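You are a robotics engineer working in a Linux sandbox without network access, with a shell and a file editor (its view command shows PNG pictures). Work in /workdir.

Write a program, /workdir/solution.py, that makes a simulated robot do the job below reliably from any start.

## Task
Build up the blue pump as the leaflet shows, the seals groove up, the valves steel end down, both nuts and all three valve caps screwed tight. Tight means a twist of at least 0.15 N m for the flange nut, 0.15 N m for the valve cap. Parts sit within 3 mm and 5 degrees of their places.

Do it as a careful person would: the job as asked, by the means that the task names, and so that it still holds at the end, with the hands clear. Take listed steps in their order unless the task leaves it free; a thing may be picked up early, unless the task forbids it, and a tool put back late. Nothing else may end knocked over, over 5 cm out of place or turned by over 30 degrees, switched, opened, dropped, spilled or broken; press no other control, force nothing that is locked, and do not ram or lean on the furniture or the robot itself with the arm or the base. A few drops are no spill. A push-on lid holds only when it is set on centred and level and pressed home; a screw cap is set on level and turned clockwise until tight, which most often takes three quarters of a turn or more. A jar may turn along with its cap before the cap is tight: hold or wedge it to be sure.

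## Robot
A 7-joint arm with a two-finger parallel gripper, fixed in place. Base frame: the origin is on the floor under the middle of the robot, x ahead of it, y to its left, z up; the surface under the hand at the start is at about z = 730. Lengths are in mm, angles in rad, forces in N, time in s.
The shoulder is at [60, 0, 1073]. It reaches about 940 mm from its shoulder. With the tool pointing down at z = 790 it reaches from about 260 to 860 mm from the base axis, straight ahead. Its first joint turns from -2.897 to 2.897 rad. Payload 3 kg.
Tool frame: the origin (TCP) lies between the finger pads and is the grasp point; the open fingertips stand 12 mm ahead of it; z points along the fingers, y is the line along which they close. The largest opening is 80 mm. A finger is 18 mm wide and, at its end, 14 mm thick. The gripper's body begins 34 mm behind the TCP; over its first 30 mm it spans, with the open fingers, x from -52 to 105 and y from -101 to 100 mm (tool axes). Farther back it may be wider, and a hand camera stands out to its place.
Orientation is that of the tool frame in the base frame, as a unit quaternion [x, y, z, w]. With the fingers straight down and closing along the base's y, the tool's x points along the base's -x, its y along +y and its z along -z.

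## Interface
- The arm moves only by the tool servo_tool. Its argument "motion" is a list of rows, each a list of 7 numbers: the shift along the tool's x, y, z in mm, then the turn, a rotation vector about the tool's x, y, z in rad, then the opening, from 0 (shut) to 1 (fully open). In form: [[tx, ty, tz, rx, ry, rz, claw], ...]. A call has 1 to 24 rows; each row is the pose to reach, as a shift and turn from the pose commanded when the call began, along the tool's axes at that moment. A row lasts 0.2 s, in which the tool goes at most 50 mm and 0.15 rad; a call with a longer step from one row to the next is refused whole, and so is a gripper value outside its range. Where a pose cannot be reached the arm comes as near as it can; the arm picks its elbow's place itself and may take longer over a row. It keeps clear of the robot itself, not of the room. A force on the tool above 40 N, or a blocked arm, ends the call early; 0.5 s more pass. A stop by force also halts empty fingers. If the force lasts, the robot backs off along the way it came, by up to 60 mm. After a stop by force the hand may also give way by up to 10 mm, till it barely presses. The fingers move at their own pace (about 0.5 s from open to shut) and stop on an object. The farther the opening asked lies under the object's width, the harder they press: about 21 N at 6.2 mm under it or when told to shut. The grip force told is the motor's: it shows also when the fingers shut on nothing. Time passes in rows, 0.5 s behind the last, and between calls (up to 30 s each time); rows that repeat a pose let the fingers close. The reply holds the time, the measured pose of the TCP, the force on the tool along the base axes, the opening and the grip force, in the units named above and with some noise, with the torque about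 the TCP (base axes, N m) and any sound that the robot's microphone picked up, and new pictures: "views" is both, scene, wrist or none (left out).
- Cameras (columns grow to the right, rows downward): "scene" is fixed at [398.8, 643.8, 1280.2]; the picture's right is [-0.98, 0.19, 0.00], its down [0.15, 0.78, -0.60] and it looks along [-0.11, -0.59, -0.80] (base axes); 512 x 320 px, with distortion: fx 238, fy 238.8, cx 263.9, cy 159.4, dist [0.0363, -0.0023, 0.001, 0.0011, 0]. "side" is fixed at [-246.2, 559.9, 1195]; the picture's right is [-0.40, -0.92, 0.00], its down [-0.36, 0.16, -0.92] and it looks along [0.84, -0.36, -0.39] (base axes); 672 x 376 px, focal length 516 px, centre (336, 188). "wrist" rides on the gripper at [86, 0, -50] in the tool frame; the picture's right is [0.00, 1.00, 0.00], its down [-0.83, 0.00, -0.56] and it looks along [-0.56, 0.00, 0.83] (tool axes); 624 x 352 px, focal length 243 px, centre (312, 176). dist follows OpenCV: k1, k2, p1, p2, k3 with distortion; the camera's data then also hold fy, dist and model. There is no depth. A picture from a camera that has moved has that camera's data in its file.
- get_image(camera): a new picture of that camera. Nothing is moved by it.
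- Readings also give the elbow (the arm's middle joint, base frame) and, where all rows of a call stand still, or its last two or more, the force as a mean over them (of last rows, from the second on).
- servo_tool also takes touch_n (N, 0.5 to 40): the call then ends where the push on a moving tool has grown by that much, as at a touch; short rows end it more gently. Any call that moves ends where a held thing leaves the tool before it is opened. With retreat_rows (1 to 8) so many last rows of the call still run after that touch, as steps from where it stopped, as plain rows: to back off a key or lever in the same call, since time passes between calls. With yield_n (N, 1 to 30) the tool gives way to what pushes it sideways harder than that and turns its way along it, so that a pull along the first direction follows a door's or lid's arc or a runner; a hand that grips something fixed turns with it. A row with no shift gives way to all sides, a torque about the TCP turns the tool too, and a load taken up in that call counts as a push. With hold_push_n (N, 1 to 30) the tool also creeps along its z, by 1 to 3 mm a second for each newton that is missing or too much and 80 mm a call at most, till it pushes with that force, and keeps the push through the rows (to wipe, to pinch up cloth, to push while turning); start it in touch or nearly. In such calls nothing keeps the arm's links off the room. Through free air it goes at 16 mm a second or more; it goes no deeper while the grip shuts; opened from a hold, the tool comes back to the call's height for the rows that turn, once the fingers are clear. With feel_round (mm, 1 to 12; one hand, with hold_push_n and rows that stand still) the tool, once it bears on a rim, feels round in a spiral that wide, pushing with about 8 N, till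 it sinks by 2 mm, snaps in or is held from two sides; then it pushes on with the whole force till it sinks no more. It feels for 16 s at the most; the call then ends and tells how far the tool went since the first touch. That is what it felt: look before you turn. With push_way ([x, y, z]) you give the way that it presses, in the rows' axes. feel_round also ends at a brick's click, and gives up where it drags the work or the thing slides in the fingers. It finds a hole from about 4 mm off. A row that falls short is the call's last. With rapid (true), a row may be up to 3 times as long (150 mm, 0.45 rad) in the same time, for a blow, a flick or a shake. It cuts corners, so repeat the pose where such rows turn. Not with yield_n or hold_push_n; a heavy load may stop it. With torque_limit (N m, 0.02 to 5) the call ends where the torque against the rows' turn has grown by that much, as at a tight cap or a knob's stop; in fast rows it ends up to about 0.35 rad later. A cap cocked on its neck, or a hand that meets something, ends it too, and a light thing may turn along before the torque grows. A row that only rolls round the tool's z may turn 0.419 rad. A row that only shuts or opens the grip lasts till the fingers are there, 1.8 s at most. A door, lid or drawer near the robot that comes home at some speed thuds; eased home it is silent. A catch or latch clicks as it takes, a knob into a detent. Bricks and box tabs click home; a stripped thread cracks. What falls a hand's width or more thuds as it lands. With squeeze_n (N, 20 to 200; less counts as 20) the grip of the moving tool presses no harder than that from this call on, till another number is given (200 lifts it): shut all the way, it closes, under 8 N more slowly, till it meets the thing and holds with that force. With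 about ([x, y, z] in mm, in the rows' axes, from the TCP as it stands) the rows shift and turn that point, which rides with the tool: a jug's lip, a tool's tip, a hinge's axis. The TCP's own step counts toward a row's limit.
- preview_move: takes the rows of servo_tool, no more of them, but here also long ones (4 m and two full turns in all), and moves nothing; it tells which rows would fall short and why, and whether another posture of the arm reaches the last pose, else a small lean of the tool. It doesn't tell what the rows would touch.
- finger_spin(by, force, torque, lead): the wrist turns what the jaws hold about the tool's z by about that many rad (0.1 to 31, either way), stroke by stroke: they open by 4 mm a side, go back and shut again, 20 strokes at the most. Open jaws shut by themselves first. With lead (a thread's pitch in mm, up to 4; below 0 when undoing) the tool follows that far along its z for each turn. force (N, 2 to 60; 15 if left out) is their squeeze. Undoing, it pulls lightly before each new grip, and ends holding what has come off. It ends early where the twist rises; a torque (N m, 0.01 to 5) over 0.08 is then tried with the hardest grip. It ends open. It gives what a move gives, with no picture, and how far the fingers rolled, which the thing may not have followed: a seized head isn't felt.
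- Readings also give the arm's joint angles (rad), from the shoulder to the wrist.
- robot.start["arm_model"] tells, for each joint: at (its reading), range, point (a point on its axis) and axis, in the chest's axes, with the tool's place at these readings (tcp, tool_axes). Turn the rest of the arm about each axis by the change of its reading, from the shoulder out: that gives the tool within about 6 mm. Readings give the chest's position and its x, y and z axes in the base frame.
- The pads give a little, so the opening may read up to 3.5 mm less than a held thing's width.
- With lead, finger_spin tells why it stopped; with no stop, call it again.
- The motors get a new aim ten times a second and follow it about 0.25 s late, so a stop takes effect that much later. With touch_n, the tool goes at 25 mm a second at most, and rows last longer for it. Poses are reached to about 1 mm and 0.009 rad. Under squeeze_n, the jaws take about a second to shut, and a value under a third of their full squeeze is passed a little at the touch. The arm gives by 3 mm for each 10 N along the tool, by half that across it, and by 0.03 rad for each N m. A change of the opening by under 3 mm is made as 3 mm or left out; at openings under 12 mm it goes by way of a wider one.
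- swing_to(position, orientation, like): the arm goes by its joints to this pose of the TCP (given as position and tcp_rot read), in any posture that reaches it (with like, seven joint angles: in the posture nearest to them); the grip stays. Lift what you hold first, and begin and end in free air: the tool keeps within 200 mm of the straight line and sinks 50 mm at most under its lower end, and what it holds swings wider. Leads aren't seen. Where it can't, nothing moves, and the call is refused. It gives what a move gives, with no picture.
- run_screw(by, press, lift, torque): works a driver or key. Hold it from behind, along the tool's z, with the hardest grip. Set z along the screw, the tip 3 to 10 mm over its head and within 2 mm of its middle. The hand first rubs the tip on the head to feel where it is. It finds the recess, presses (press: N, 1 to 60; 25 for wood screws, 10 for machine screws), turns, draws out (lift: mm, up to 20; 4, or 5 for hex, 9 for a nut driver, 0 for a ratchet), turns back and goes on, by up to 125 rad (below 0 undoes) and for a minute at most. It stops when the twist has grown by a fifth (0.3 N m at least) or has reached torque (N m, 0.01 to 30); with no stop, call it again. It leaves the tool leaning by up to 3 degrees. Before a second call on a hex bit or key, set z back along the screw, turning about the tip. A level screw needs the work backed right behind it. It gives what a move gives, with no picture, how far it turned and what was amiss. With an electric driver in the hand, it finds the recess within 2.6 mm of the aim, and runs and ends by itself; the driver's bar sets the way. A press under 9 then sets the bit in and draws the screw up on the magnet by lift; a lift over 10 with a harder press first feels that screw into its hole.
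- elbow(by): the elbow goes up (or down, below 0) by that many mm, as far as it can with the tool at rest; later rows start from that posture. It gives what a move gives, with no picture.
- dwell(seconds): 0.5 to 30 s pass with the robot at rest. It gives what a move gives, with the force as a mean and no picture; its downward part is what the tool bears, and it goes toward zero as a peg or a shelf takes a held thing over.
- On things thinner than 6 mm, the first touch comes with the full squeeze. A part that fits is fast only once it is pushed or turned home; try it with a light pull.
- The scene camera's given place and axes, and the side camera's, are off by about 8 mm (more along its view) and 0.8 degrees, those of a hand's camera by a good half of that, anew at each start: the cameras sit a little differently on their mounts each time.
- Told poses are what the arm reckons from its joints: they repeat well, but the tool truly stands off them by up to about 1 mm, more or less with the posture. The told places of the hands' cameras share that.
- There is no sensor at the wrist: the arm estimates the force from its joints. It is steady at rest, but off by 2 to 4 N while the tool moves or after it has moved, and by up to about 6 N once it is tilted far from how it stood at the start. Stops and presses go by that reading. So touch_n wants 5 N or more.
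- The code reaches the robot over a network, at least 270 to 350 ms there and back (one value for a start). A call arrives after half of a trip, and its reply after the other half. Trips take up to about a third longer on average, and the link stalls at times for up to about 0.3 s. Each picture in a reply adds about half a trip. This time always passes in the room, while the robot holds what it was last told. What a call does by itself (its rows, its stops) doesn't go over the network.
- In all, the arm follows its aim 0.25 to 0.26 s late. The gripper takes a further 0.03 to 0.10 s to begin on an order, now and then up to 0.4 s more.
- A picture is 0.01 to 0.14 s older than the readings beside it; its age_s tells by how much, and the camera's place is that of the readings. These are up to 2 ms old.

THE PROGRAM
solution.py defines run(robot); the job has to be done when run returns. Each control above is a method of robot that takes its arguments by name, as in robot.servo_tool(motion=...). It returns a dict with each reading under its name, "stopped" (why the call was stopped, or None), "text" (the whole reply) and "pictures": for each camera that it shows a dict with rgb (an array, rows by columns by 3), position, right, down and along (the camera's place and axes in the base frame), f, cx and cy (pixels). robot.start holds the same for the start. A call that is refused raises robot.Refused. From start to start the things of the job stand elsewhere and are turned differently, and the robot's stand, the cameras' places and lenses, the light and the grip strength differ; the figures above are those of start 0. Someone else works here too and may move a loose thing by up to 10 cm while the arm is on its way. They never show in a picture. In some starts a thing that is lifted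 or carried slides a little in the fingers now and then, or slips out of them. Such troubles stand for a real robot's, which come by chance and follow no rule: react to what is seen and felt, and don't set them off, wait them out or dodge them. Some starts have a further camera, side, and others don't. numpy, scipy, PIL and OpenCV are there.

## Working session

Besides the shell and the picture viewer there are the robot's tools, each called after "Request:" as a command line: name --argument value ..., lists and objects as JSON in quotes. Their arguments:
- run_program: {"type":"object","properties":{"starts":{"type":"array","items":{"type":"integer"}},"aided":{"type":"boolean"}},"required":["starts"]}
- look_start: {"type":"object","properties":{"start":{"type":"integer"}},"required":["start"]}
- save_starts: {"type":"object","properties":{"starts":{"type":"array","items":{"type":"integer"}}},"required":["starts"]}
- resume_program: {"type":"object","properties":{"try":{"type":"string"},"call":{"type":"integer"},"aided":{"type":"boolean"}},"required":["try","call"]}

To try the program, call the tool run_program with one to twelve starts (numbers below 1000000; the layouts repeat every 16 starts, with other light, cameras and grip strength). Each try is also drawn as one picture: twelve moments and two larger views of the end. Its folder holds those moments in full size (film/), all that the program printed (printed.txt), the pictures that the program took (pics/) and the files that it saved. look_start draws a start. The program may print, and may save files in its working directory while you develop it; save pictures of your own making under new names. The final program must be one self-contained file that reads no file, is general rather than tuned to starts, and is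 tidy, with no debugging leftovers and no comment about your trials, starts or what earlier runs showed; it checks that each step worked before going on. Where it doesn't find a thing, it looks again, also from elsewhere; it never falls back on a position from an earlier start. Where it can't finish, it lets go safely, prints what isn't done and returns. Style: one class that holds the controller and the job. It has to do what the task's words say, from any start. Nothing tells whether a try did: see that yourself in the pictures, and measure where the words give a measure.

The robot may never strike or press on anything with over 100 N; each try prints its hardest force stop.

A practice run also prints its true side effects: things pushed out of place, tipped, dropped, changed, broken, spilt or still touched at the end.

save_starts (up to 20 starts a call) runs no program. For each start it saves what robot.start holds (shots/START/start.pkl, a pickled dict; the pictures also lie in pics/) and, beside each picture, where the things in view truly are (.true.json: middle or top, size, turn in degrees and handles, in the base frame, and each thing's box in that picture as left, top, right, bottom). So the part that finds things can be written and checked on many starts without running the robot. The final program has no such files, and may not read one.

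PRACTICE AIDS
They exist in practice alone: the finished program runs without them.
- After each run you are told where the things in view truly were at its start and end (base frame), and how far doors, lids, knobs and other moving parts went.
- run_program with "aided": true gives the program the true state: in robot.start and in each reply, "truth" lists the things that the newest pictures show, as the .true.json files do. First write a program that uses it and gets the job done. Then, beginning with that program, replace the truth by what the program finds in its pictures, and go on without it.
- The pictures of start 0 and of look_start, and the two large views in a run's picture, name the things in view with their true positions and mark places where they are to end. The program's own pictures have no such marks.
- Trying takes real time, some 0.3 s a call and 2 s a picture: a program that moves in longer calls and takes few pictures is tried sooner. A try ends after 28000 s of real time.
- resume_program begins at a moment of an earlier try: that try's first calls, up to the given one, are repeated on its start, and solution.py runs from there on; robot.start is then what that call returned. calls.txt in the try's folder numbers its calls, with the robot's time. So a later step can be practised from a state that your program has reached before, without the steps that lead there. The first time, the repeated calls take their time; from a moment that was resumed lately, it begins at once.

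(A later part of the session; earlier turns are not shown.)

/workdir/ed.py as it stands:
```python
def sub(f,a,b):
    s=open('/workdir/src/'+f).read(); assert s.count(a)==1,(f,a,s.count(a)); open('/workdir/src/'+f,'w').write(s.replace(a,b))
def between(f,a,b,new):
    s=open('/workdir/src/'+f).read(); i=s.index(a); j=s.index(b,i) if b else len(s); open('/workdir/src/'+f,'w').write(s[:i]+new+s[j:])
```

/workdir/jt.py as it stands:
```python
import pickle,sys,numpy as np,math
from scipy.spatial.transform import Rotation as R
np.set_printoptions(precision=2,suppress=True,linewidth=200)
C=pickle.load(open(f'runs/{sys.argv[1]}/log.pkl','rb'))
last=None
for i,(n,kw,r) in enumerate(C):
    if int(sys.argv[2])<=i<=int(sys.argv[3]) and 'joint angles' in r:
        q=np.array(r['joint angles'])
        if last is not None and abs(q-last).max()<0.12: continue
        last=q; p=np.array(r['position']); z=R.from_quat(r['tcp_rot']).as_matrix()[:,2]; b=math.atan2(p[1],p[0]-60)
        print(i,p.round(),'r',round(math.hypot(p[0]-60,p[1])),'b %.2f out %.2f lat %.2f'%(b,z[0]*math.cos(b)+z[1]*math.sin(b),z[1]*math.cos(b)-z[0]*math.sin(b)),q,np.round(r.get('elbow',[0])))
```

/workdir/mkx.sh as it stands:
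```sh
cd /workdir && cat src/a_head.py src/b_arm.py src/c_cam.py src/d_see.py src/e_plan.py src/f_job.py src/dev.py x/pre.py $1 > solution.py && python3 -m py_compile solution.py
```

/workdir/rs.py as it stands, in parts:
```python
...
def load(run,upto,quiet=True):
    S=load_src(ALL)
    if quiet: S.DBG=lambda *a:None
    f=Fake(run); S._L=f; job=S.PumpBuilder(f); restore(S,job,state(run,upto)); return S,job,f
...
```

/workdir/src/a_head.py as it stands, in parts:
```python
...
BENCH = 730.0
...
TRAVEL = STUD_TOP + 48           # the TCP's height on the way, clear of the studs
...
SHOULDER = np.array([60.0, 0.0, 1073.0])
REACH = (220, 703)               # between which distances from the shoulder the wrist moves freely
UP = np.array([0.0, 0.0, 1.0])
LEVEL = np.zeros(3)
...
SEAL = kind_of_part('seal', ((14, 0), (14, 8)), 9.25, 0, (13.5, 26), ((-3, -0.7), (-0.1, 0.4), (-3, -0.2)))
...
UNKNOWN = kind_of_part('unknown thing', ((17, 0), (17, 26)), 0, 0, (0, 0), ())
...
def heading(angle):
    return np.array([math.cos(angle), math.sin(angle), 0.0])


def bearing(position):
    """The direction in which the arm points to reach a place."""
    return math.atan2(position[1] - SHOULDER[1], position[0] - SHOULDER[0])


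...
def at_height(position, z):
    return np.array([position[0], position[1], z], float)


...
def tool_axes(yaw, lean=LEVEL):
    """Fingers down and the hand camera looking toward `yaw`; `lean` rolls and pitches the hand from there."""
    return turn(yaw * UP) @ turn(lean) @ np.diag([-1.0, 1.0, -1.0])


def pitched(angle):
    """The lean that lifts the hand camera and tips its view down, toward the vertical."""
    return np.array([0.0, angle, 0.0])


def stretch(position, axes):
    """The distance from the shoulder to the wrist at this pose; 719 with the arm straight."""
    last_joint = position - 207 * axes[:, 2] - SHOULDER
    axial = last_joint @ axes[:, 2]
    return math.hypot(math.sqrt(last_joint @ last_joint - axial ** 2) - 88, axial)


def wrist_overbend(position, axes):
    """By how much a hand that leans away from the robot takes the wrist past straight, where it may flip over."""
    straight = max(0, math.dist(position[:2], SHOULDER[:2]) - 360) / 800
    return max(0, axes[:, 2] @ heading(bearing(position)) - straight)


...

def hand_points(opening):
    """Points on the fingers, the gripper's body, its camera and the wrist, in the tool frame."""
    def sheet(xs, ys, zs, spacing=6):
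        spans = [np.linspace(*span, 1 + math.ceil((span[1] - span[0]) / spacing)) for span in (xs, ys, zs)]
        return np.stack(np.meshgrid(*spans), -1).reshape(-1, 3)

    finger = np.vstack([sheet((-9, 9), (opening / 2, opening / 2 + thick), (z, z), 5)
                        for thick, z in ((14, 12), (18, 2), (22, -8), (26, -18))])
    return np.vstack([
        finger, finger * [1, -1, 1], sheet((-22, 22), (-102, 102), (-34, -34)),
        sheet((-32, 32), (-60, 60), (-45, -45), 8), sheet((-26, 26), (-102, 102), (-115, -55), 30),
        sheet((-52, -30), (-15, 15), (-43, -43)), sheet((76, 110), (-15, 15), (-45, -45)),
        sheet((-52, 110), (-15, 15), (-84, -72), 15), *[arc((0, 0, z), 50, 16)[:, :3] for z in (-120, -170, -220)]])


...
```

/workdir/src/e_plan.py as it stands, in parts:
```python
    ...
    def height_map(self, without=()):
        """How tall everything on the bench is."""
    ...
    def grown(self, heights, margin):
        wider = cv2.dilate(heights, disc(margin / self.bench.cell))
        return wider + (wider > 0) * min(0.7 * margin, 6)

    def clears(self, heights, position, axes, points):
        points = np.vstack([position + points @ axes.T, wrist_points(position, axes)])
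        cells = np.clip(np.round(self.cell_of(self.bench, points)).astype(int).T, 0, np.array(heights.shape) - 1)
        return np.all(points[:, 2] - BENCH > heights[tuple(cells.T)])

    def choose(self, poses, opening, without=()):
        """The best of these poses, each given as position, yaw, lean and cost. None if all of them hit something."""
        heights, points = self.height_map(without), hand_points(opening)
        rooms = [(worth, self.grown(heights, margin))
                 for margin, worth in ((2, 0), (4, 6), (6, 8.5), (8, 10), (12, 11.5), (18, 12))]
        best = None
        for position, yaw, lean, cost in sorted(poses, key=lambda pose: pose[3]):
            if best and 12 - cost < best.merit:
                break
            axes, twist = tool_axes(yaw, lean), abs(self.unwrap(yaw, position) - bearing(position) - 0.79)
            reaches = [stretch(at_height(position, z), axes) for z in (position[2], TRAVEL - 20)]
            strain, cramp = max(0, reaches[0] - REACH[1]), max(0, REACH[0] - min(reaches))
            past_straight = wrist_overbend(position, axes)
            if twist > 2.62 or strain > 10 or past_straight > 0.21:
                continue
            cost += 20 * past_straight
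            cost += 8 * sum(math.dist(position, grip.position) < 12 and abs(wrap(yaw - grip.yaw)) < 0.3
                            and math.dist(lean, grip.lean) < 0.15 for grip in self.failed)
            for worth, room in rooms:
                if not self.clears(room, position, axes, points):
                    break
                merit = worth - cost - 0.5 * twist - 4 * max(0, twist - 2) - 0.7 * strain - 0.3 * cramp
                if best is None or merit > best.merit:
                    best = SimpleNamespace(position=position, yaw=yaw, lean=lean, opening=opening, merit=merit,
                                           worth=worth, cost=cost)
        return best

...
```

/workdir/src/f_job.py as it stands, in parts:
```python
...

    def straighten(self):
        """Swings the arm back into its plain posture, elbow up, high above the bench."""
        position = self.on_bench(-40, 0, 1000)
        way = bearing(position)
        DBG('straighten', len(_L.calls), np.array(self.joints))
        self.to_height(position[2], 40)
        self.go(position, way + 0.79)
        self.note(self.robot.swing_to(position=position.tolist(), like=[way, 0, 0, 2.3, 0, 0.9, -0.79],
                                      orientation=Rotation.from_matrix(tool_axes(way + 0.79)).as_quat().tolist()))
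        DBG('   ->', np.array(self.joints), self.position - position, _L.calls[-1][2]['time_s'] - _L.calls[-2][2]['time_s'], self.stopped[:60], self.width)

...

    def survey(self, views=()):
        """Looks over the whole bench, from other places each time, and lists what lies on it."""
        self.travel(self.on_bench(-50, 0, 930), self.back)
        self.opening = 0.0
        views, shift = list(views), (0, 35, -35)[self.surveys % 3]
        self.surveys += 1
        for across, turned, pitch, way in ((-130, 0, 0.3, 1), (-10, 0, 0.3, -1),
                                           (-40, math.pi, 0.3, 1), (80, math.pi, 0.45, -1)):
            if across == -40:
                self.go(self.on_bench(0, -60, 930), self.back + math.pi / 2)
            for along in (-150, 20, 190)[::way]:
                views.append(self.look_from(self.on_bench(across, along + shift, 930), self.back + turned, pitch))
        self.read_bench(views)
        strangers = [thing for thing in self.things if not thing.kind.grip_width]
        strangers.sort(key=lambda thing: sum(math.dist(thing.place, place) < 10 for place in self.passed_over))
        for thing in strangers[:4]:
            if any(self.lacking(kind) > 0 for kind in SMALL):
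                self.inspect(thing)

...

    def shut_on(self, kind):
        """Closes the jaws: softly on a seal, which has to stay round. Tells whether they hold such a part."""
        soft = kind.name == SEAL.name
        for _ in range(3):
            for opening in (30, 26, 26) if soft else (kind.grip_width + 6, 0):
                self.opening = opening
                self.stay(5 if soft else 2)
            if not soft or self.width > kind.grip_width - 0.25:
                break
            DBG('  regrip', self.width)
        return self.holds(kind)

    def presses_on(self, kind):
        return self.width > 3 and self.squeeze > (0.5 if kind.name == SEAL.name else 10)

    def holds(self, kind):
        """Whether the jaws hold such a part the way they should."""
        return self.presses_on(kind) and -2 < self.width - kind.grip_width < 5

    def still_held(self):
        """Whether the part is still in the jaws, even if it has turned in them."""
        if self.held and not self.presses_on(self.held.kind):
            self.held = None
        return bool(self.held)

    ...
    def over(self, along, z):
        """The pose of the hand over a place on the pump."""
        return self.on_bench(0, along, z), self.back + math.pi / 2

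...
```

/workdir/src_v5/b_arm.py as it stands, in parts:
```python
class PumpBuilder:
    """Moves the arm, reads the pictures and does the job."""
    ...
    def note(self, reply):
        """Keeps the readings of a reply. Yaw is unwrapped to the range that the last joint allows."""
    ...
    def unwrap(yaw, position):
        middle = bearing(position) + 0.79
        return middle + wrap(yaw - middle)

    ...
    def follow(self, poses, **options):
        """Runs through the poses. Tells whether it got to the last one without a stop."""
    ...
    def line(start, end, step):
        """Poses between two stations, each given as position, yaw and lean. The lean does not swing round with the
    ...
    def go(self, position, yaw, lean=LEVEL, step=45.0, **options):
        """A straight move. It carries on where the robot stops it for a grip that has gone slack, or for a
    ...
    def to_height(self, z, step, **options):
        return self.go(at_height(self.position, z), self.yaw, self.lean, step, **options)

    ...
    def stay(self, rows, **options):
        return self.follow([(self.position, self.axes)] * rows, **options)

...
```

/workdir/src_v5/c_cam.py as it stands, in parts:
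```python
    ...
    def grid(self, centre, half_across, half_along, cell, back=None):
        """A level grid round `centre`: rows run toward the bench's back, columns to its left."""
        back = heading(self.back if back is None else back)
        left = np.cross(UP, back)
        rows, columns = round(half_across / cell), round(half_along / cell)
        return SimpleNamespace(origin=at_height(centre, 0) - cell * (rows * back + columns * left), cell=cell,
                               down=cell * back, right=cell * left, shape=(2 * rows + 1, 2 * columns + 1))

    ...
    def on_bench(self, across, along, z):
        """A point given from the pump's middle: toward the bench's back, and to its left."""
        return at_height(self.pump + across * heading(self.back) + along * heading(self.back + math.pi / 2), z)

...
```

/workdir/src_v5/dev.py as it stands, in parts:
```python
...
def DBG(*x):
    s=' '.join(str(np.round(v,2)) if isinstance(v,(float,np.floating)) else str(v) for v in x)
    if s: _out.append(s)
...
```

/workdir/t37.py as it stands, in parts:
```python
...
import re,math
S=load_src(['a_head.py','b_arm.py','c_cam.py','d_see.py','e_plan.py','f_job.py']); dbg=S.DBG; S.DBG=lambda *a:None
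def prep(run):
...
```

```bash
cd /workdir; cp -r src src_v6; cat > /tmp/e1.py <<'E'
import sys; sys.path.insert(0,'/workdir')
from ed import *
sub('a_head.py','''def hand_points(opening):
    """Points on the fingers, the gripper's body, its camera and the wrist, in the tool frame."""
    def sheet(xs, ys, zs, spacing=6):
        spans = [np.linspace(*span, 1 + math.ceil((span[1] - span[0]) / spacing)) for span in (xs, ys, zs)]
        return np.stack(np.meshgrid(*spans), -1).reshape(-1, 3)

''','''def sheet(xs, ys, zs, spacing=6):
    """Points that fill these three spans."""
    spans = [np.linspace(*span, 1 + math.ceil((span[1] - span[0]) / spacing)) for span in (xs, ys, zs)]
    return np.stack(np.meshgrid(*spans), -1).reshape(-1, 3)


def hand_points(opening):
    """Points on the fingers, the gripper's body, its camera and the wrist, in the tool frame."""
''')
sub('e_plan.py','''    def clears(self, heights, position, axes, points):
''','''    def headroom(self, heights, position, axes, points):
        """How far the hand, given as points, could sink from this pose till it touches something."""
''')
sub('e_plan.py','''        return np.all(points[:, 2] - BENCH > heights[tuple(cells.T)])
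''','''        return np.min(points[:, 2] - BENCH - heights[tuple(cells.T)])
''')
sub('e_plan.py','''                if not self.clears(room, position, axes, points):''','''                if self.headroom(room, position, axes, points) <= 0:''')
between('f_job.py','    def straighten(self):','    def survey(self','''    def outline(self):
        """Points on the hand and on what it holds."""
        points = hand_points(max(self.opening, self.width))
        if not self.held:
            return points
        x, y = (107, 30) if self.held.kind.big else (18, 18)
        return np.vstack([points, sheet((-x, x), (-y, y), (-8, self.held.height), 18)])

    def stations(self, position, yaw, lean):
        """The way from above the hand to above a pose, at travelling height: straight, or by way of the pump
        where that is tight."""
        z = TRAVEL + 25 * bool(self.held and self.held.kind.big)
        start = at_height(self.position, max(z, self.position[2])), self.yaw, self.lean
        end = at_height(position, max(z, position[2])), self.unwrap(yaw, position), lean
        room, points = self.grown(self.height_map(), 14), self.outline()
        if all(self.headroom(room, *pose, points) > 0 and stretch(*pose) > REACH[0]
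               for pose in self.line(start, end, 20)):
            return start, end
        hub = self.on_bench(-50, 0, z + 10)
        turns = [(hub, bearing(hub) + np.clip(way - bearing(hub), -1.8, 3.3), LEVEL) for way in (start[1], end[1])]
        return start, *turns, end

    def rise_to(self, z):
        if self.position[2] < z - 3:
            self.to_height(z, 30)

    def cross(self, position, yaw, lean):
        """Moves to above a pose at travelling height. Tells whether it got there."""
        start, *others = self.stations(position, yaw, lean)
        self.rise_to(start[0][2])
        for station in others:
            self.go(*station)
        return not self.stopped

    def carry(self, position, yaw, lean):
        """Takes the held thing to above a pose, no higher than it takes to clear what stands on the way, or any
        loose thing that may have been put there. Tells whether it got there."""
        stations, points = self.stations(position, yaw, lean), self.outline()
        poses = [(stations[0][0], self.axes)]
        for start, end in zip(stations, stations[1:]):
            poses += self.line(start, end, 30)
        tallest = max([UNKNOWN.height] + [thing.kind.height for thing in self.things])
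        room, needs = np.maximum(self.grown(self.height_map(), 18), tallest), []
        for place, axes in poses:
            low = place - max(0, self.headroom(room, place, axes, points) - 8) * UP
            at_ease = stretch(low, axes) < REACH[1] and not wrist_overbend(low, axes)
            needs.append(low[2] if at_ease else place[2])
        needs[0], needs[-1] = max(needs[0], self.position[2]), max(needs[-1], position[2])
        rows_apart = abs(np.arange(len(poses))[:, None] - np.arange(len(poses)))
        heights = np.max(np.array(needs) - 25 * np.maximum(rows_apart - 1, 0), 1)
        DBG('   carry', len(_L.calls), len(stations), np.round(heights).astype(int))
        self.rise_to(heights[0])
        return self.follow([(at_height(place, z), axes) for (place, axes), z in zip(poses[1:], heights[1:])])

    def straighten(self):
        """Swings the arm back into its plain posture, high above the bench. The way there is shortest with the
        upper arm upright. Where there is none, the work goes on in the posture as it is."""
        way = bearing(self.pump)
        position = at_height(SHOULDER + 515 * heading(way), 1000)
        DBG('straighten', len(_L.calls), np.array(self.joints))
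        self.cross(position, way + 0.79, LEVEL)
        try:
            self.note(self.robot.elbow(by=300))
            DBG('   elbow', np.array(self.joints), self.position - position, self.stopped[:60])
            self.note(self.robot.swing_to(position=position.tolist(), like=[way, 0, 0, 2.3, 0, 0.9, -0.79],
                                          orientation=Rotation.from_matrix(tool_axes(way + 0.79)).as_quat().tolist()))
        except self.robot.Refused:
            self.stay(1)
        DBG('   ->', np.array(self.joints), self.position - position, self.stopped[:60], self.width)

    def travel(self, position, yaw, lean=LEVEL):
        """Rises, crosses over and comes down to the pose. Tells whether it got there. The arm is straightened on
        the way where its elbow has wandered aside or its wrist has flipped over."""
        if abs(self.joints[2]) > (1.6 if self.held else 0.9) or abs(self.joints[4]) > 2.4:
            self.straighten()
        above = False
        for _ in range(8 if self.held else 0):
            above = self.carry(position, yaw, lean)
            if not ('left the tool' in self.stopped and self.presses_on(self.held.kind)):
                break
        if not (above or self.cross(position, yaw, lean)):
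            self.straighten()
            self.cross(position, yaw, lean)
        if self.position[2] > position[2] + 2 and math.dist(self.position[:2], position[:2]) < 20:
            self.go(position, yaw, lean, 25)
        DBG('   travel', self.position - position, self.stopped[:60], np.array(self.joints))
        return math.dist(self.position, position) < 6

''')
between('f_job.py','    def shut_on(self, kind):','    def holds(self, kind):','''    def shut_on(self, kind):
        """Closes the jaws: softly on a seal, which has to stay round, and step by step on the heavy head.
        Tells whether they hold such a part."""
        soft = kind.name == SEAL.name
        for _ in range(3):
            for gap in (4, 0, 0) if soft else (6, 2.5, -1, -80) if kind.big else (6, -80):
                self.opening = max(0, kind.grip_width + gap)
                self.stay(5 if soft else 2)
            if self.width > kind.grip_width - 0.25 if soft else not self.stopped:
                break
            DBG('  regrip', self.width, self.stopped[:60])
        return self.holds(kind)

    def presses_on(self, kind):
        """Whether the jaws press on something. The soft grip on a seal reads unsteadily, so it is read again."""
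        if kind.name != SEAL.name:
            return self.width > 3 and self.squeeze > 10
        for _ in range(5):
            if self.squeeze > 0.35:
                return True
            self.stay(1)
        return False

''')
E
python3 /tmp/e1.py; grep -n "clears\|cross_to" src/*.py; cat x/pre.py; cat t41.py | head -40
```

```text
def SHOW(job,name,tag='',near=None):
    job.snap(); T=_L.truth or []
    T=[t for t in (T['things'] if isinstance(T,dict) else T) if name in t['name']]
    t=min(T,key=lambda t:np.linalg.norm(np.array(t['centre'])-job.position),default=None)
    DBG('  ',tag,len(_L.calls)-1,job.position,'w',job.width,job.squeeze,t and (t['centre'],t['tilt'],t['foot_top_z']))
    return t
def BEGIN(job):
    views = job.find_pump()[1:7]
    job.learn_mat(views)
    job.bench = job.grid(job.pump, 350, 440, 2.0)
    job.fixed = np.zeros(job.bench.shape, np.float32)
    job.survey(views)
def _run(robot):
    job=PumpBuilder(robot); BEGIN(job); DEV(job)
"""plan all picks offline on the first survey of one run per layout"""
from t37 import *
import time
from multiprocessing import Pool
def one(run):
    job,f,W,V=prep(run); vs=V[1:7]+[view(job,f,k) for k in range(15,27)]
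    t0=time.time(); job.read_bench(vs); out=[]
    lack=[k.name for k in S.SMALL if job.lacking(k)>0]
    while job.to_do:
        step,along=job.to_do[0]
        for _ in range(6):
            thing,grip=job.next_pick(step.kind)
            if not thing: out.append(f'NO {step.kind.name}'); break
            job.things=[t for t in job.things if t is not thing]
            if thing.kind is step.kind and not grip.lean.any():
                if grip.worth<6 or grip.merit<2: out.append(f'{thing.kind.name[:3]} w{grip.worth} m{grip.merit:.0f}')
                break
            held=S.SimpleNamespace(kind=thing.kind,height=grip.position[2]-730,grip=grip,turned=thing.yaw-grip.yaw)
            b=S.bearing(grip.position); o=S.tool_axes(grip.yaw,grip.lean)[:,2]@S.heading(b)
            try: pose,new=job.free_spot(held,thing.kind)
            except RuntimeError: out.append('NO ROOM'); break
            job.things.append(new)
            out.append(f"[{thing.kind.name[:3]} r{math.dist(thing.place[:2],(60,0)):.0f} {grip.lean[0]:.2f},{grip.lean[1]:.1f} out{o:.2f} w{grip.worth}>{pose.worth}]")
        job.head_on|=step.kind is S.HEAD; job.to_do.pop(0)
    return f"{int(run.split('start')[1])%16} {lack or ''} "+' '.join(out)
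if __name__=='__main__':
    R={}
    for run in sorted(glob.glob('runs/04[1-9]_*')+glob.glob('runs/05*')):
        if os.path.exists(run+'/log.pkl'): R[int(run.split('start')[1])%16]=run
    print(len(R),os.cpu_count())
    with Pool(4) as p:
        for l in p.map(one,[R[k] for k in sorted(R)]): print(l)
```

```bash
cd /workdir; cat > x/str.py <<'E'
def _run(robot):
    job=PumpBuilder(robot)
    job.pump=np.array([496.,-68.84,730]); job.back=0.0
    job.bench=job.grid(job.pump,350,440,2.0); job.fixed=np.zeros(job.bench.shape,np.float32)
    job.opening=26; job.held=SimpleNamespace(kind=SEAL,height=14)
    def J(tag): r=_L.calls[-1][2]; DBG(tag,np.array(r['joint angles']),r['elbow'],r['position'],r['time_s'],r.get('stopped'),job.width,job.squeeze)
    job.stay(1); J('start')
    job.straighten(); J('straight')
    for k in range(3):
        p=job.on_bench(-100,164,905); job.travel(job.on_bench(170,-210,800),6.28,pitched(-0.5)); J('far')
        job.travel(at_height(p,786),2.1,pitched(0.9)); J('near')
        job.travel(job.on_bench(0,0,880),1.57); J('pump')
    job.straighten(); J('straight')
E
sh mkx.sh x/str.py
```

```text
(no output)
```

Request:
resume_program --try "052_start103" --call 636

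```text
start 103: the program ran to its end; ended at 1221 s after 57 calls; force stops 1, the hardest at 40 N; side effects: none; picture: runs/053_start103/film.png
truly, at the start (base frame, mm): alloy pump head middle [366.0, -81.0, 755.0], turned -101.0 degrees; hollow dowel middle [657.0, -182.0, 736.0], turned -29.0 degrees; hollow dowel middle [479.0, 179.0, 736.0], turned 80.0 degrees; seal retainer middle [368.0, 172.0, 735.0], turned -3.0 degrees; cup seal middle [429.0, 161.0, 734.0], turned -139.0 degrees; cage valve middle [339.0, -261.0, 742.0], turned 15.0 degrees; seal retainer middle [312.0, 165.0, 735.0], turned 145.0 degrees; cup seal middle [594.0, -133.0, 734.0], turned -108.0 degrees; cage valve middle [490.0, -262.0, 742.0], turned 50.0 degrees; seal retainer middle [505.0, 104.0, 735.0], turned 130.0 degrees; cup seal middle [597.0, 229.0, 734.0], turned 106.0 degrees; cage valve middle [579.0, -84.0, 742.0], turned 38.0 degrees; flange nut middle [540.0, -339.0, 737.0], turned 16.0 degrees; flange nut middle [651.0, -125.0, 737.0], turned -61.0 degrees; valve cap middle [284.0, -113.0, 739.0], turned -77.0 degrees; valve cap middle [391.0, -308.0, 739.0], turned -57.0 degrees
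truly, at the end (base frame, mm): alloy pump head middle [366.0, -81.0, 755.0], turned -101.0 degrees; hollow dowel middle [495.0, 22.0, 800.0], turned 47.0 degrees; hollow dowel middle [495.0, -162.0, 800.0], turned 122.0 degrees; seal retainer middle [495.0, -20.0, 799.0], turned 9.0 degrees; cup seal middle [495.0, -120.0, 808.0], turned -120.0 degrees; cage valve middle [339.0, -261.0, 742.0], turned 15.0 degrees; seal retainer middle [495.0, -120.0, 799.0], turned 144.0 degrees; cup seal middle [592.0, -54.0, 734.0], turned 155.0 degrees; cage valve middle [490.0, -262.0, 742.0], turned 50.0 degrees; seal retainer middle [495.0, -70.0, 799.0], turned -75.0 degrees; cup seal middle [495.0, -70.0, 808.0], turned 120.0 degrees; cage valve middle [580.0, -84.0, 742.0], turned 38.0 degrees; flange nut middle [540.0, -339.0, 737.0], turned 16.0 degrees; flange nut middle [651.0, -125.0, 737.0], turned -61.0 degrees; valve cap middle [284.0, -113.0, 739.0], turned -77.0 degrees; valve cap middle [391.0, -308.0, 739.0], turned -57.0 degrees
```

```bash
cd /workdir; cut -c1-200 runs/053_start103/out.txt; python3 jt.py 053_start103 0 60
```

```text
start [ 1.76  0.65 -1.04  2.73 -0.84  0.43 -0.5 ] [87.1, 234.1, 1299.0] [395.3, 95.1, 786.8] 1088.4 None 26.2 0.9
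straighten 2 [ 1.76  0.65 -1.04  2.73 -0.84  0.43 -0.5 ]
  !! reach 4 [568.2, -80.6, 1001.0] [2.206, 0.021, -2.365, 2.281, 0.019, 0.871, -0.806]
   elbow [ 2.21  0.02 -2.37  2.28  0.02  0.87 -0.81] [-0.5  -0.28  1.  ] out of reach
   -> [ 2.19  0.01 -2.35  2.27  0.01  0.88 -0.8 ] [0.   0.12 0.8 ]  26.2
straight [ 2.19  0.01 -2.35  2.27  0.01  0.88 -0.8 ] [139.0, -9.0, 1390.0] [568.7, -80.2, 1000.8] 1100.8 None 26.2 1.3
straighten 6 [ 2.19  0.01 -2.35  2.27  0.01  0.88 -0.8 ]
  !! reach 7 [568.7, -80.1, 999.9] [2.19, 0.017, -2.349, 2.281, 0.016, 0.867, -0.801]
   elbow [ 2.19  0.02 -2.35  2.28  0.02  0.87 -0.8 ] [ 0.    0.22 -0.1 ] out of reach
   -> [ 2.18  0.02 -2.34  2.28  0.02  0.87 -0.8 ] [ 0.1  -0.58  0.4 ]  26.5
   carry 9 2 [1000 1000  975  950  925  901  926  926  926  916]
   travel [ 0.3  -0.66  0.1 ]  [ 2.22 -0.77 -2.71  2.01 -0.33  0.01 -0.33]
far [ 2.22 -0.77 -2.71  2.01 -0.33  0.01 -0.33] [253.0, -197.9, 1247.9] [666.3, -279.5, 800.1] 1112.4 None 26.5 1.3
straighten 11 [ 2.22 -0.77 -2.71  2.01 -0.33  0.01 -0.33]
  !! reach 13 [568.6, -80.0, 1000.2] [1.972, 0.024, -2.131, 2.281, 0.031, 0.869, -0.813]
   elbow [ 1.97  0.02 -2.13  2.28  0.03  0.87 -0.81] [-0.1   0.32  0.2 ] out of reach
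   -> [ 2.13  0.01 -2.29  2.27  0.01  0.88 -0.8 ] [ 0.1  -0.08  0.2 ]  26.5
   carry 15 2 [1000 1000  975  950  974  974  974  968  963  958  953  947  942  937  931  926  921  916  910]
   travel [-0.5   0.64 -0.3 ]  [ 1.93  0.83 -1.09  2.77 -0.4   0.3  -0.82]
near [ 1.93  0.83 -1.09  2.77 -0.4   0.3  -0.82] [38.1, 269.1, 1257.0] [395.5, 95.8, 785.7] 1128.9 None 26.2 1.0
   carry 17 2 [905 905 905 905 905 905 905 905 905 905 905 880]
   travel [-0.3  -1.16  1.  ]  [ 2.27 -0.06 -2.44  2.6  -0.09  0.5  -1.66]
pump [ 2.27 -0.06 -2.44  2.6  -0.09  0.5  -1.66] [152.9, -27.9, 1384.9] [495.7, -70.0, 881.0] 1133.7 None 26.5 1.7
straighten 19 [ 2.27 -0.06 -2.44  2.6  -0.09  0.5  -1.66]
  !! reach 21 [568.9, -80.6, 1000.1] [2.129, 0.014, -2.286, 2.276, 0.012, 0.874, -0.794]
   elbow [ 2.13  0.01 -2.29  2.28  0.01  0.87 -0.79] [ 0.2  -0.28  0.1 ] out of reach
   -> [ 2.12  0.01 -2.28  2.27  0.01  0.88 -0.8 ] [0.2  0.42 0.9 ]  26.5
   carry 23 2 [1001 1001  976  951  926  901  926  926  926  916]
   travel [-0.5   0.04  0.2 ]  [ 2.22 -0.77 -2.71  2.02 -0.29 -0.01 -0.36]
far [ 2.22 -0.77 -2.71  2.02 -0.29 -0.01 -0.36] [253.1, -196.0, 1247.9] [665.5, -278.8, 800.2] 1147.6 None 26.5 1.2
straighten 25 [ 2.22 -0.77 -2.71  2.02 -0.29 -0.01 -0.36]
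  !! reach 27 [569.0, -80.9, 1000.8] [2.005, 0.012, -2.164, 2.269, 0.016, 0.885, -0.803]
   elbow [ 2.    0.01 -2.16  2.27  0.02  0.89 -0.8 ] [ 0.3  -0.58  0.8 ] out of reach
   -> [ 2.43  0.01 -2.59  2.27  0.01  0.88 -0.8 ] [ 0.2  -0.18  0.8 ]  26.5
   carry 29 2 [1001 1001  976  951  974  974  974  969  964  958  953  948  942  937  932  926  921  916  910]
  !! 29 [530.0, -41.8, 972.2] 26.0 stopped in row 5: the held thing left the tool; the commanded pose is 
   travel [0.3  0.24 0.  ]  [ 1.9   0.8  -1.09  2.76 -0.52  0.32 -0.73]
near [ 1.9   0.8  -1.09  2.76 -0.52  0.32 -0.73] [48.1, 263.2, 1265.9] [396.3, 95.4, 786.0] 1170.3 None 26.0 0.0
   carry 37 2 [905 905 905 905 905 905 905 905 905 905 905 880]
   travel [ 0.4  -0.16  1.4 ]  [ 2.2  -0.06 -2.37  2.6  -0.09  0.5  -1.66]
pump [ 2.2  -0.06 -2.37  2.6  -0.09  0.5  -1.66] [152.8, -30.1, 1385.0] [496.4, -69.0, 881.4] 1175.0 None 26.0 0.0
straighten 39 [ 2.2  -0.06 -2.37  2.6  -0.09  0.5  -1.66]
  !! reach 41 [568.7, -80.2, 1000.1] [2.053, 0.014, -2.211, 2.274, 0.012, 0.878, -0.798]
   elbow [ 2.05  0.01 -2.21  2.27  0.01  0.88 -0.8 ] [0.   0.12 0.1 ] out of reach
   -> [ 2.33  0.01 -2.48  2.27  0.01  0.88 -0.79] [ 0.3  -0.28  1.2 ]  26.0
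   carry 43 2 [1001 1001  976  951  926  901  926  926  926  916]
   travel [ 0.4   0.14 -0.2 ]  [ 2.23 -0.77 -2.71  2.01 -0.29 -0.01 -0.36]
far [ 2.23 -0.77 -2.71  2.01 -0.29 -0.01 -0.36] [254.0, -196.0, 1248.0] [666.4, -278.7, 799.8] 1189.1 None 26.0 0.1
straighten 45 [ 2.23 -0.77 -2.71  2.01 -0.29 -0.01 -0.36]
  !! reach 47 [570.1, -81.3, 999.3] [2.002, 0.01, -2.162, 2.274, 0.016, 0.871, -0.801]
   elbow [ 2.    0.01 -2.16  2.27  0.02  0.87 -0.8 ] [ 1.4  -0.98 -0.7 ] out of reach
   -> [ 2.53  0.01 -2.69  2.28  0.01  0.87 -0.8 ] [0.1  0.32 0.6 ]  26.0
   carry 49 2 [1001 1001  976  951  974  974  974  969  963  958  953  947  942  937  932  926  921  916  910]
   travel [ 0.1  -0.16 -0.9 ]  [ 1.89  0.79 -1.09  2.76 -0.54  0.32 -0.72]
near [ 1.89  0.79 -1.09  2.76 -0.54  0.32 -0.72] [50.1, 262.8, 1266.9] [396.1, 95.0, 785.1] 1205.7 None 26.0 0.1
   carry 51 2 [905 905 905 905 905 905 905 905 905 905 905 880]
   travel [0.2  0.24 0.3 ]  [ 2.22 -0.07 -2.39  2.59 -0.09  0.51 -1.65]
pump [ 2.22 -0.07 -2.39  2.59 -0.09  0.51 -1.65] [154.0, -30.0, 1384.1] [496.2, -68.6, 880.3] 1211.4 None 26.0 0.0
straighten 54 [ 2.22 -0.07 -2.39  2.59 -0.09  0.51 -1.65]
  !! reach 56 [568.6, -80.4, 1000.4] [2.077, 0.017, -2.236, 2.278, 0.021, 0.874, -0.806]
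   elbow [ 2.08  0.02 -2.24  2.28  0.02  0.87 -0.81] [-0.1  -0.08  0.4 ] out of reach
   -> [ 2.45  0.01 -2.61  2.28  0.01  0.87 -0.8 ] [-0.1  -0.08  0.3 ]  26.0
straight [ 2.45  0.01 -2.61  2.28  0.01  0.87 -0.8 ] [138.2, -10.1, 1390.1] [568.6, -80.4, 1000.3] 1220.6 None 26.0 0.0
wall 101.84 cpu 1.16
0 [395.  95. 787.] r 349 b 0.28 out 0.19 lat -0.76 [ 1.76  0.65 -1.04  2.73 -0.84  0.43 -0.5 ] [  87.  234. 1299.]
2 [396.  95. 905.] r 349 b 0.27 out 0.19 lat -0.76 [ 2.56  0.38 -1.9   2.83 -0.85  0.74 -0.75] [  27.  116. 1377.]
3 [ 568.  -80. 1001.] r 515 b -0.16 out 0.01 lat -0.00 [ 2.21  0.02 -2.36  2.28  0.02  0.87 -0.81] [ 137.   -7. 1390.]
9 [ 666. -278.  915.] r 667 b -0.43 out 0.43 lat 0.20 [ 2.05 -0.54 -2.5   2.08 -0.22  0.2  -0.38] [ 204. -171. 1311.]
10 [ 666. -280.  800.] r 668 b -0.43 out 0.43 lat 0.20 [ 2.22 -0.77 -2.71  2.01 -0.33  0.01 -0.33] [ 253. -198. 1248.]
11 [ 665. -279.  905.] r 666 b -0.43 out 0.44 lat 0.20 [ 2.07 -0.55 -2.53  2.08 -0.22  0.17 -0.38] [ 209. -173. 1307.]
12 [ 568.  -80. 1000.] r 514 b -0.16 out 0.00 lat 0.00 [ 1.97  0.03 -2.13  2.28  0.03  0.87 -0.81] [ 138.   -5. 1390.]
14 [ 569.  -80. 1000.] r 515 b -0.16 out -0.00 lat 0.00 [ 2.13  0.01 -2.29  2.27  0.01  0.88 -0.8 ] [ 139.  -10. 1390.]
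15 [396.  95. 910.] r 349 b 0.27 out 0.20 lat -0.76 [ 2.47  0.69 -1.71  2.88 -0.41  0.57 -1.07] [ -40.  184. 1324.]
16 [396.  96. 786.] r 349 b 0.28 out 0.20 lat -0.76 [ 1.93  0.83 -1.09  2.77 -0.4   0.3  -0.82] [  38.  269. 1257.]
17 [396.  96. 904.] r 349 b 0.28 out 0.20 lat -0.75 [ 2.46  0.65 -1.71  2.87 -0.45  0.56 -1.03] [ -29.  179. 1331.]
18 [496. -70. 881.] r 441 b -0.16 out 0.01 lat -0.01 [ 2.27 -0.06 -2.44  2.6  -0.09  0.5  -1.66] [ 153.  -28. 1385.]
20 [ 569.  -81. 1000.] r 515 b -0.16 out 0.00 lat 0.00 [ 2.13  0.01 -2.29  2.28  0.01  0.88 -0.8 ] [ 139.   -9. 1390.]
23 [ 666. -280.  916.] r 668 b -0.43 out 0.44 lat 0.20 [ 2.06 -0.53 -2.51  2.08 -0.19  0.19 -0.41] [ 205. -169. 1312.]
24 [ 666. -279.  800.] r 667 b -0.43 out 0.44 lat 0.20 [ 2.22 -0.77 -2.71  2.02 -0.29 -0.01 -0.36] [ 253. -196. 1248.]
25 [ 665. -279.  904.] r 666 b -0.43 out 0.44 lat 0.20 [ 2.08 -0.55 -2.54  2.08 -0.19  0.16 -0.41] [ 210. -171. 1307.]
26 [ 568.  -81. 1001.] r 515 b -0.16 out -0.00 lat -0.00 [ 2.    0.01 -2.16  2.27  0.02  0.88 -0.81] [ 140.   -9. 1390.]
28 [ 569.  -80. 1001.] r 515 b -0.16 out -0.01 lat 0.00 [ 2.43  0.01 -2.59  2.27  0.01  0.88 -0.8 ] [ 139.  -11. 1390.]
29 [530. -42. 972.] r 472 b -0.09 out 0.12 lat -0.17 [ 2.29  0.18 -2.33  2.54 -0.07  0.61 -0.95] [ 104.   41. 1394.]
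35 [395.  95. 905.] r 348 b 0.28 out 0.20 lat -0.76 [ 2.46  0.62 -1.73  2.87 -0.53  0.59 -0.98] [ -24.  172. 1338.]
36 [396.  95. 786.] r 350 b 0.28 out 0.20 lat -0.76 [ 1.9   0.8  -1.09  2.76 -0.52  0.32 -0.73] [  48.  263. 1266.]
37 [396.  94. 904.] r 349 b 0.27 out 0.20 lat -0.76 [ 2.46  0.59 -1.75  2.86 -0.58  0.6  -0.95] [ -16.  165. 1344.]
38 [496. -69. 881.] r 442 b -0.16 out 0.00 lat 0.00 [ 2.2  -0.06 -2.37  2.6  -0.09  0.5  -1.66] [ 153.  -30. 1385.]
39 [496. -69. 904.] r 442 b -0.16 out 0.00 lat -0.00 [ 2.18  0.03 -2.33  2.59  0.04  0.56 -1.75] [ 137.   -5. 1390.]
40 [ 569.  -80. 1000.] r 515 b -0.16 out -0.00 lat -0.00 [ 2.05  0.02 -2.21  2.27  0.01  0.88 -0.8 ] [ 139.   -8. 1390.]
42 [ 569.  -81. 1001.] r 515 b -0.16 out -0.00 lat -0.00 [ 2.33  0.01 -2.48  2.27  0.01  0.88 -0.79] [ 139.  -10. 1390.]
43 [ 667. -279.  916.] r 668 b -0.43 out 0.44 lat 0.20 [ 2.05 -0.54 -2.5   2.08 -0.19  0.19 -0.41] [ 204. -171. 1311.]
44 [ 666. -279.  800.] r 667 b -0.43 out 0.44 lat 0.20 [ 2.23 -0.77 -2.71  2.01 -0.29 -0.01 -0.36] [ 254. -196. 1248.]
45 [ 666. -278.  905.] r 666 b -0.43 out 0.44 lat 0.20 [ 2.08 -0.55 -2.53  2.08 -0.2   0.17 -0.4 ] [ 210. -171. 1307.]
46 [570. -81. 999.] r 516 b -0.16 out 0.00 lat 0.00 [ 2.    0.01 -2.16  2.28  0.02  0.87 -0.8 ] [ 140.   -9. 1390.]
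48 [ 569.  -80. 1001.] r 515 b -0.16 out 0.00 lat 0.00 [ 2.53  0.01 -2.69  2.28  0.01  0.87 -0.8 ] [ 138.  -11. 1390.]
49 [396.  94. 910.] r 349 b 0.27 out 0.20 lat -0.76 [ 2.49  0.62 -1.76  2.87 -0.53  0.61 -0.99] [ -26.  168. 1340.]
50 [396.  95. 785.] r 349 b 0.28 out 0.20 lat -0.76 [ 1.89  0.79 -1.09  2.76 -0.54  0.32 -0.72] [  50.  263. 1267.]
51 [396.  95. 905.] r 349 b 0.28 out 0.20 lat -0.75 [ 2.47  0.58 -1.76  2.86 -0.58  0.6  -0.95] [ -15.  163. 1346.]
52 [496. -69. 882.] r 442 b -0.16 out 0.01 lat -0.01 [ 2.22 -0.06 -2.39  2.6  -0.09  0.5  -1.66] [ 152.  -28. 1385.]
54 [496. -68. 905.] r 441 b -0.16 out -0.00 lat -0.00 [ 2.2   0.03 -2.35  2.59  0.03  0.57 -1.74] [ 137.   -6. 1390.]
55 [ 569.  -80. 1000.] r 515 b -0.16 out 0.00 lat 0.00 [ 2.08  0.02 -2.24  2.28  0.02  0.87 -0.81] [ 139.   -8. 1390.]
57 [ 569.  -80. 1000.] r 515 b -0.16 out 0.00 lat 0.00 [ 2.45  0.01 -2.61  2.28  0.01  0.87 -0.8 ] [ 138.  -10. 1390.]
```

```bash
cd /workdir; grep -A3 straighten runs/052_start115/out.txt | cut -c1-150; python3 jt.py 052_start115 285 300;  python3 - <<'E'
import pickle
C=pickle.load(open(f'/workdir/runs/053_start103/log.pkl','rb'))
for i in (4,5): print(C[i][0],C[i][1],C[i][2]['text'][:600],'\n')
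E
grep -h -A1 "^straighten" runs/052_*/out.txt | grep -v '^--' | cut -c1-70 | paste - - | head -40
```

```text
straighten 297 [ 2.83  0.29 -1.81  2.68 -0.04  0.54  1.65]
  !! reach 297 [320.5, 323.3, 928.7] [2.861, 0.496, -1.801, 2.662, 0.307, 0.641, 1.386]
  !! reach 298 [320.9, 323.2, 928.8] [2.861, 0.496, -1.799, 2.66, 0.305, 0.641, 1.388]
   -> [ 2.42 -0.01 -1.79  2.26 -0.01  0.88 -0.78] [0.36 0.65 0.  ] 4.0  39.2
--
straighten 313 [ 2.77  0.3  -1.81  2.65  0.52  0.63 -0.87]
  !! reach 313 [320.3, 323.3, 951.4] [2.859, 0.527, -1.927, 2.606, 0.674, 0.857, -0.99]
  !! reach 314 [320.4, 323.4, 951.4] [2.857, 0.527, -1.927, 2.606, 0.672, 0.859, -0.988]
   -> [ 0.85  0.   -0.22  2.26  0.    0.88 -0.79] [ 0.46  0.05 -0.2 ] 3.6  26.3
285 [388. 434. 746.] r 544 b 0.92 out 0.08 lat -0.29 [ 1.22  0.63 -0.27  2.2  -0.48  0.3   1.81] [ 166.  227. 1282.]
287 [388. 433. 905.] r 543 b 0.92 out 0.08 lat -0.29 [ 1.21  0.23 -0.24  2.28 -0.43  0.61  1.67] [ 131.  132. 1363.]
288 [320. 323. 904.] r 415 b 0.89 out 0.02 lat -0.29 [ 1.21 -0.07 -0.26  2.65 -0.56  0.63  2.02] [ 100.   45. 1394.]
289 [321. 322. 781.] r 415 b 0.89 out 0.02 lat -0.30 [ 1.6   0.39 -0.62  2.63 -0.34  0.23  1.97] [ 102.  182. 1341.]
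292 [320. 323. 754.] r 415 b 0.89 out 0.02 lat -0.30 [ 1.66  0.51 -0.61  2.62 -0.11  0.14  1.81] [  90.  216. 1316.]
293 [320. 323. 745.] r 415 b 0.89 out 0.02 lat -0.30 [ 1.68  0.55 -0.61  2.61  0.06  0.12  1.7 ] [  81.  228. 1306.]
295 [320. 323. 777.] r 415 b 0.89 out 0.02 lat -0.30 [ 1.8   0.46 -0.73  2.64  0.02  0.19  1.71] [  70.  202. 1329.]
296 [321. 323. 904.] r 415 b 0.89 out 0.03 lat -0.29 [ 2.83  0.29 -1.81  2.68 -0.04  0.54  1.65] [  18.   98. 1382.]
297 [320. 323. 929.] r 415 b 0.89 out 0.02 lat -0.30 [ 2.86  0.5  -1.8   2.66  0.31  0.64  1.39] [ -46.  114. 1360.]
299 [ 477.  307. 1000.] r 518 b 0.63 out 0.00 lat 0.00 [ 2.43  0.01 -1.79  2.27  0.01  0.88 -0.8 ] [ 125.   50. 1389.]
elbow {'by': 300} time_s: 1095.8
position: [568.2, -80.6, 1001.0]
tcp_rot: [-0.312, 0.95, -0.001, 0.002]
wrist_force: [-0.9, 0.4, -0.1]
moment: [-0.02, -0.07, -0.14]
gripper_width: 26.5
grasp_force: 0.8
joint angles: [2.206, 0.021, -2.365, 2.281, 0.019, 0.871, -0.806]
elbow: [137.2, -8.0, 1390.0]
out of reach, approached as far as the arm can: row 1
chest position: [-0.1, -0.1, 1073.0]
chest axes: [[1.0, 0.0, 0.0], [0.0, 1.0, 0.0], [0.0, 0.0, 1.0]]
stops so far: 1, the hardest at 40 N 

swing_to {'position': [568.6983055407387, -80.31832879225792, 1000.0], 'like': [-0.15659716584535946, 0, 0, 2.3, 0, 0.9, -0.79], 'orientation': [-0.31143372321188795, 0.950267875941506, 0.0, 0.0]} time_s: 1100.8
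position: [568.7, -80.2, 1000.8]
tcp_rot: [-0.311, 0.95, -0.001, -0.002]
wrist_force: [-1.2, -1.1, -1.6]
moment: [0.11, -0.1, -0.1]
gripper_width: 26.2
grasp_force: 1.3
joint angles: [2.192, 0.014, -2.349, 2.272, 0.009, 0.881, -0.798]
elbow: [139.0, -9.0, 1390.0]
chest position: [-0.1, -0.1, 1073.0]
chest axes: [[1.0, 0.0, 0.0], [0.0, 1.0, 0.0], [0.0, 0.0, 1.0]]
stops so far: 1, the hardest at 40 N 

straighten 1165 [-1.23  0.61  0.96  1.99 -0.65  0.89 -2.27]	   -> [-0.87  0.13 -0.03  2.1   0.01  0.92 -0.8 ] [ 0.09 -0.34  0.5 ] 
straighten 1384 [-1.21  0.59  0.93  1.99 -0.62  0.87 -2.29]	   -> [-0.89  0.13 -0.01  2.09 -0.    0.92 -0.79] [ 0.09 -0.04 -0.6 ] 
straighten 406 [-2.7  -0.3   2.32  2.4   0.36  0.12 -3.06]	   -> [-0.17 -0.35 -0.01  2.64 -0.    0.84 -0.79] [ 0.6  -0.45  0.  ] 
straighten 479 [-1.37  0.61  1.17  2.17 -0.76  0.87 -2.88]	   -> [-0.17 -0.35 -0.    2.63  0.    0.85 -0.8 ] [-0.1  -0.05  0.1 ] 
straighten 559 [-0.73  0.04  1.26  2.56  0.48  0.58  1.29]	   -> [-0.17 -0.34 -0.01  2.64  0.    0.84 -0.79] [ 0.4  -0.05 -0.5 ] 
straighten 638 [ 2.7   0.46 -2.03  2.84 -0.75  0.75 -0.88]	  !! reach 638 [396.0, 95.6, 968.7] [2.815, 0.602, -2.129, 2.854, -0.5
straighten 525 [ 0.25  0.93  0.93  1.55 -1.22  0.77 -2.17]	   -> [ 1.12  0.13 -0.03  2.09  0.    0.92 -0.79] [ 0.04 -0.34 -0.4 ] 
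straighten 825 [ 0.01 -0.32  0.94  2.82  0.85  0.48 -1.3 ]	   -> [ 0.81 -0.16  0.02  2.45  0.01  0.85 -0.8 ] [ 0.18 -0.12  0.1 ] 
straighten 1055 [-0.43  0.46  0.95  2.08 -0.5   0.85 -1.55]	   -> [ 0.25  0.03  0.29  2.23 -0.01  0.88 -0.79] [-0.25 -0.2  -0.3 ] 
straighten 1101 [ 0.16  0.35  0.99  2.28 -0.46  0.71 -2.44]	   -> [ 0.51  0.03  0.04  2.23 -0.01  0.89 -0.79] [0.15 0.   0.  ] 2.6
straighten 1209 [-0.52 -0.04  1.    2.63  0.9   0.48 -1.8 ]	   -> [ 0.36  0.03  0.18  2.23 -0.01  0.89 -0.78] [-0.15  0.1   0.3 ] 
straighten 1342 [ 0.01  0.49  1.15  2.25 -0.64  0.79 -2.32]	   -> [ 0.46  0.02  0.08  2.23  0.    0.88 -0.8 ] [ 0.05 -0.3   0.  ] 
straighten 1405 [ 0.14  0.38  1.02  2.27 -0.48  0.72 -2.43]	   -> [ 0.22  0.03  0.32  2.23 -0.01  0.89 -0.79] [ 0.75 -0.4  -0.2 ] 
straighten 1424 [ 0.17  0.58  1.03  1.99 -0.63  0.93 -2.4 ]	   -> [ 0.44  0.03  0.1   2.23 -0.    0.89 -0.79] [ 0.05 -0.5  -0.3 ] 
straighten 1548 [ 0.23  0.33  0.92  2.28 -0.41  0.7  -2.48]	   -> [ 0.43  0.03  0.12  2.23 -0.01  0.89 -0.79] [ 0.05 -0.3   0.1 ] 
straighten 1611 [ 0.15  0.37  1.    2.27 -0.47  0.73 -2.44]	   -> [ 0.11  0.03  0.43  2.23 -0.01  0.89 -0.78] [-0.15 -0.1   0.  ] 
straighten 1630 [ 0.12  0.65  1.1   1.98 -0.71  0.97 -2.36]	   -> [ 0.2   0.03  0.34  2.23 -0.01  0.89 -0.78] [-0.05 -0.2  -0.2 ] 
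straighten 1676 [ 0.12  0.39  1.03  2.27 -0.51  0.73 -2.41]	   -> [ 0.22  0.03  0.32  2.23 -0.01  0.88 -0.78] [-0.05  0.    0.2 ] 
straighten 1695 [ 0.17  0.59  1.03  1.98 -0.63  0.93 -2.41]	   -> [ 0.43  0.03  0.11  2.23 -0.    0.89 -0.78] [-0.05  0.4  -0.1 ] 
straighten 1819 [ 0.19  0.35  0.96  2.28 -0.44  0.71 -2.46]	   -> [ 0.39  0.03  0.15  2.23 -0.01  0.89 -0.79] [-0.15 -0.3  -0.1 ] 
straighten 1882 [ 0.04  0.46  1.13  2.26 -0.61  0.78 -2.34]	   -> [ 0.43  0.03  0.11  2.23  0.    0.88 -0.8 ] [0.55 0.   0.1 ] 3.9
straighten 321 [ 1.66  0.14 -0.95  2.46  0.19  0.61  1.33]	   -> [ 0.58  0.16 -0.01  2.05  0.    0.93 -0.79] [-0.27  0.17  0.4 ] 
straighten 294 [ 0.7  -0.24 -1.06  2.68 -0.42  0.44 -1.39]	   -> [ 0.07 -0.06 -0.21  2.33 -0.01  0.86 -0.78] [ 0.43 -0.43  0.3 ] 
straighten 383 [ 0.84  0.4  -0.98  2.23  0.49  0.74 -2.04]	   -> [-0.12 -0.06 -0.02  2.33 -0.    0.86 -0.79] [-0.57 -0.43 -0.2 ] 
straighten 297 [ 2.83  0.29 -1.81  2.68 -0.04  0.54  1.65]	  !! reach 297 [320.5, 323.3, 928.7] [2.861, 0.496, -1.801, 2.662, 0.3
straighten 313 [ 2.77  0.3  -1.81  2.65  0.52  0.63 -0.87]	  !! reach 313 [320.3, 323.3, 951.4] [2.859, 0.527, -1.927, 2.606, 0.6
```

```bash
cd /workdir; cat > /tmp/e2.py <<'E'
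import sys; sys.path.insert(0,'/workdir')
from ed import *
between('f_job.py','    def straighten(self):','    def travel(self','''    def straighten(self):
        """Swings the arm back into its plain posture, high above the bench. The swing begins with the upper arm
        upright, where it moves the hand least. If it is refused, the work goes on in the posture as it is."""
        way = bearing(self.pump)
        start, end = [at_height(SHOULDER + out * heading(way), 1000) for out in (515, 440)]
        DBG('straighten', len(_L.calls), np.array(self.joints))
        self.cross(start, way + 0.79, LEVEL)
        DBG('   at', np.array(self.joints), self.position - start, self.stopped[:60])
        try:
            self.note(self.robot.swing_to(position=end.tolist(), like=[way, -0.2, 0, 2.5, 0, 0.85, -0.79],
                                          orientation=Rotation.from_matrix(tool_axes(way + 0.79)).as_quat().tolist()))
        except self.robot.Refused:
            self.stay(1)
        DBG('   ->', np.array(self.joints), self.position - end, self.stopped[:60], self.width)

''')
E
python3 /tmp/e2.py; sh mkx.sh x/str.py
```

```text
(no output)
```

Request:
resume_program --try "052_start103" --call 636

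```text
start 103: the program ran to its end; ended at 1179 s after 51 calls; force stops 0; side effects: tp seal1 is still touched; picture: runs/054_start103/film.png
truly, at the start (base frame, mm): alloy pump head middle [366.0, -81.0, 755.0], turned -101.0 degrees; hollow dowel middle [657.0, -182.0, 736.0], turned -29.0 degrees; hollow dowel middle [479.0, 179.0, 736.0], turned 80.0 degrees; seal retainer middle [368.0, 172.0, 735.0], turned -3.0 degrees; cup seal middle [429.0, 161.0, 734.0], turned -139.0 degrees; cage valve middle [339.0, -261.0, 742.0], turned 15.0 degrees; seal retainer middle [312.0, 165.0, 735.0], turned 145.0 degrees; cup seal middle [594.0, -133.0, 734.0], turned -108.0 degrees; cage valve middle [490.0, -262.0, 742.0], turned 50.0 degrees; seal retainer middle [505.0, 104.0, 735.0], turned 130.0 degrees; cup seal middle [597.0, 229.0, 734.0], turned 106.0 degrees; cage valve middle [579.0, -84.0, 742.0], turned 38.0 degrees; flange nut middle [540.0, -339.0, 737.0], turned 16.0 degrees; flange nut middle [651.0, -125.0, 737.0], turned -61.0 degrees; valve cap middle [284.0, -113.0, 739.0], turned -77.0 degrees; valve cap middle [391.0, -308.0, 739.0], turned -57.0 degrees
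truly, at the end (base frame, mm): alloy pump head middle [366.0, -81.0, 755.0], turned -101.0 degrees; hollow dowel middle [495.0, 22.0, 800.0], turned 47.0 degrees; seal retainer middle [495.0, -20.0, 799.0], turned 9.0 degrees; cup seal middle [495.0, -120.0, 808.0], turned -120.0 degrees; seal retainer middle [495.0, -120.0, 799.0], turned 144.0 degrees; cup seal middle [565.0, -83.0, 984.0], turned 175.0 degrees; seal retainer middle [495.0, -70.0, 799.0], turned -75.0 degrees; cup seal middle [495.0, -70.0, 808.0], turned 120.0 degrees; cage valve middle [579.0, -84.0, 742.0], turned 38.0 degrees; flange nut middle [651.0, -125.0, 737.0], turned -61.0 degrees; valve cap middle [284.0, -113.0, 739.0], turned -77.0 degrees; valve cap middle [391.0, -308.0, 739.0], turned -57.0 degrees; valve cap middle [624.0, -68.0, 739.0], turned -14.0 degrees; leaflet middle [793.0, -121.0, 863.0], turned -91.0 degrees; brass jet middle [510.0, 251.0, 740.0], turned -67.0 degrees; brass jet middle [435.0, 251.0, 740.0], turned -90.0 degrees
```

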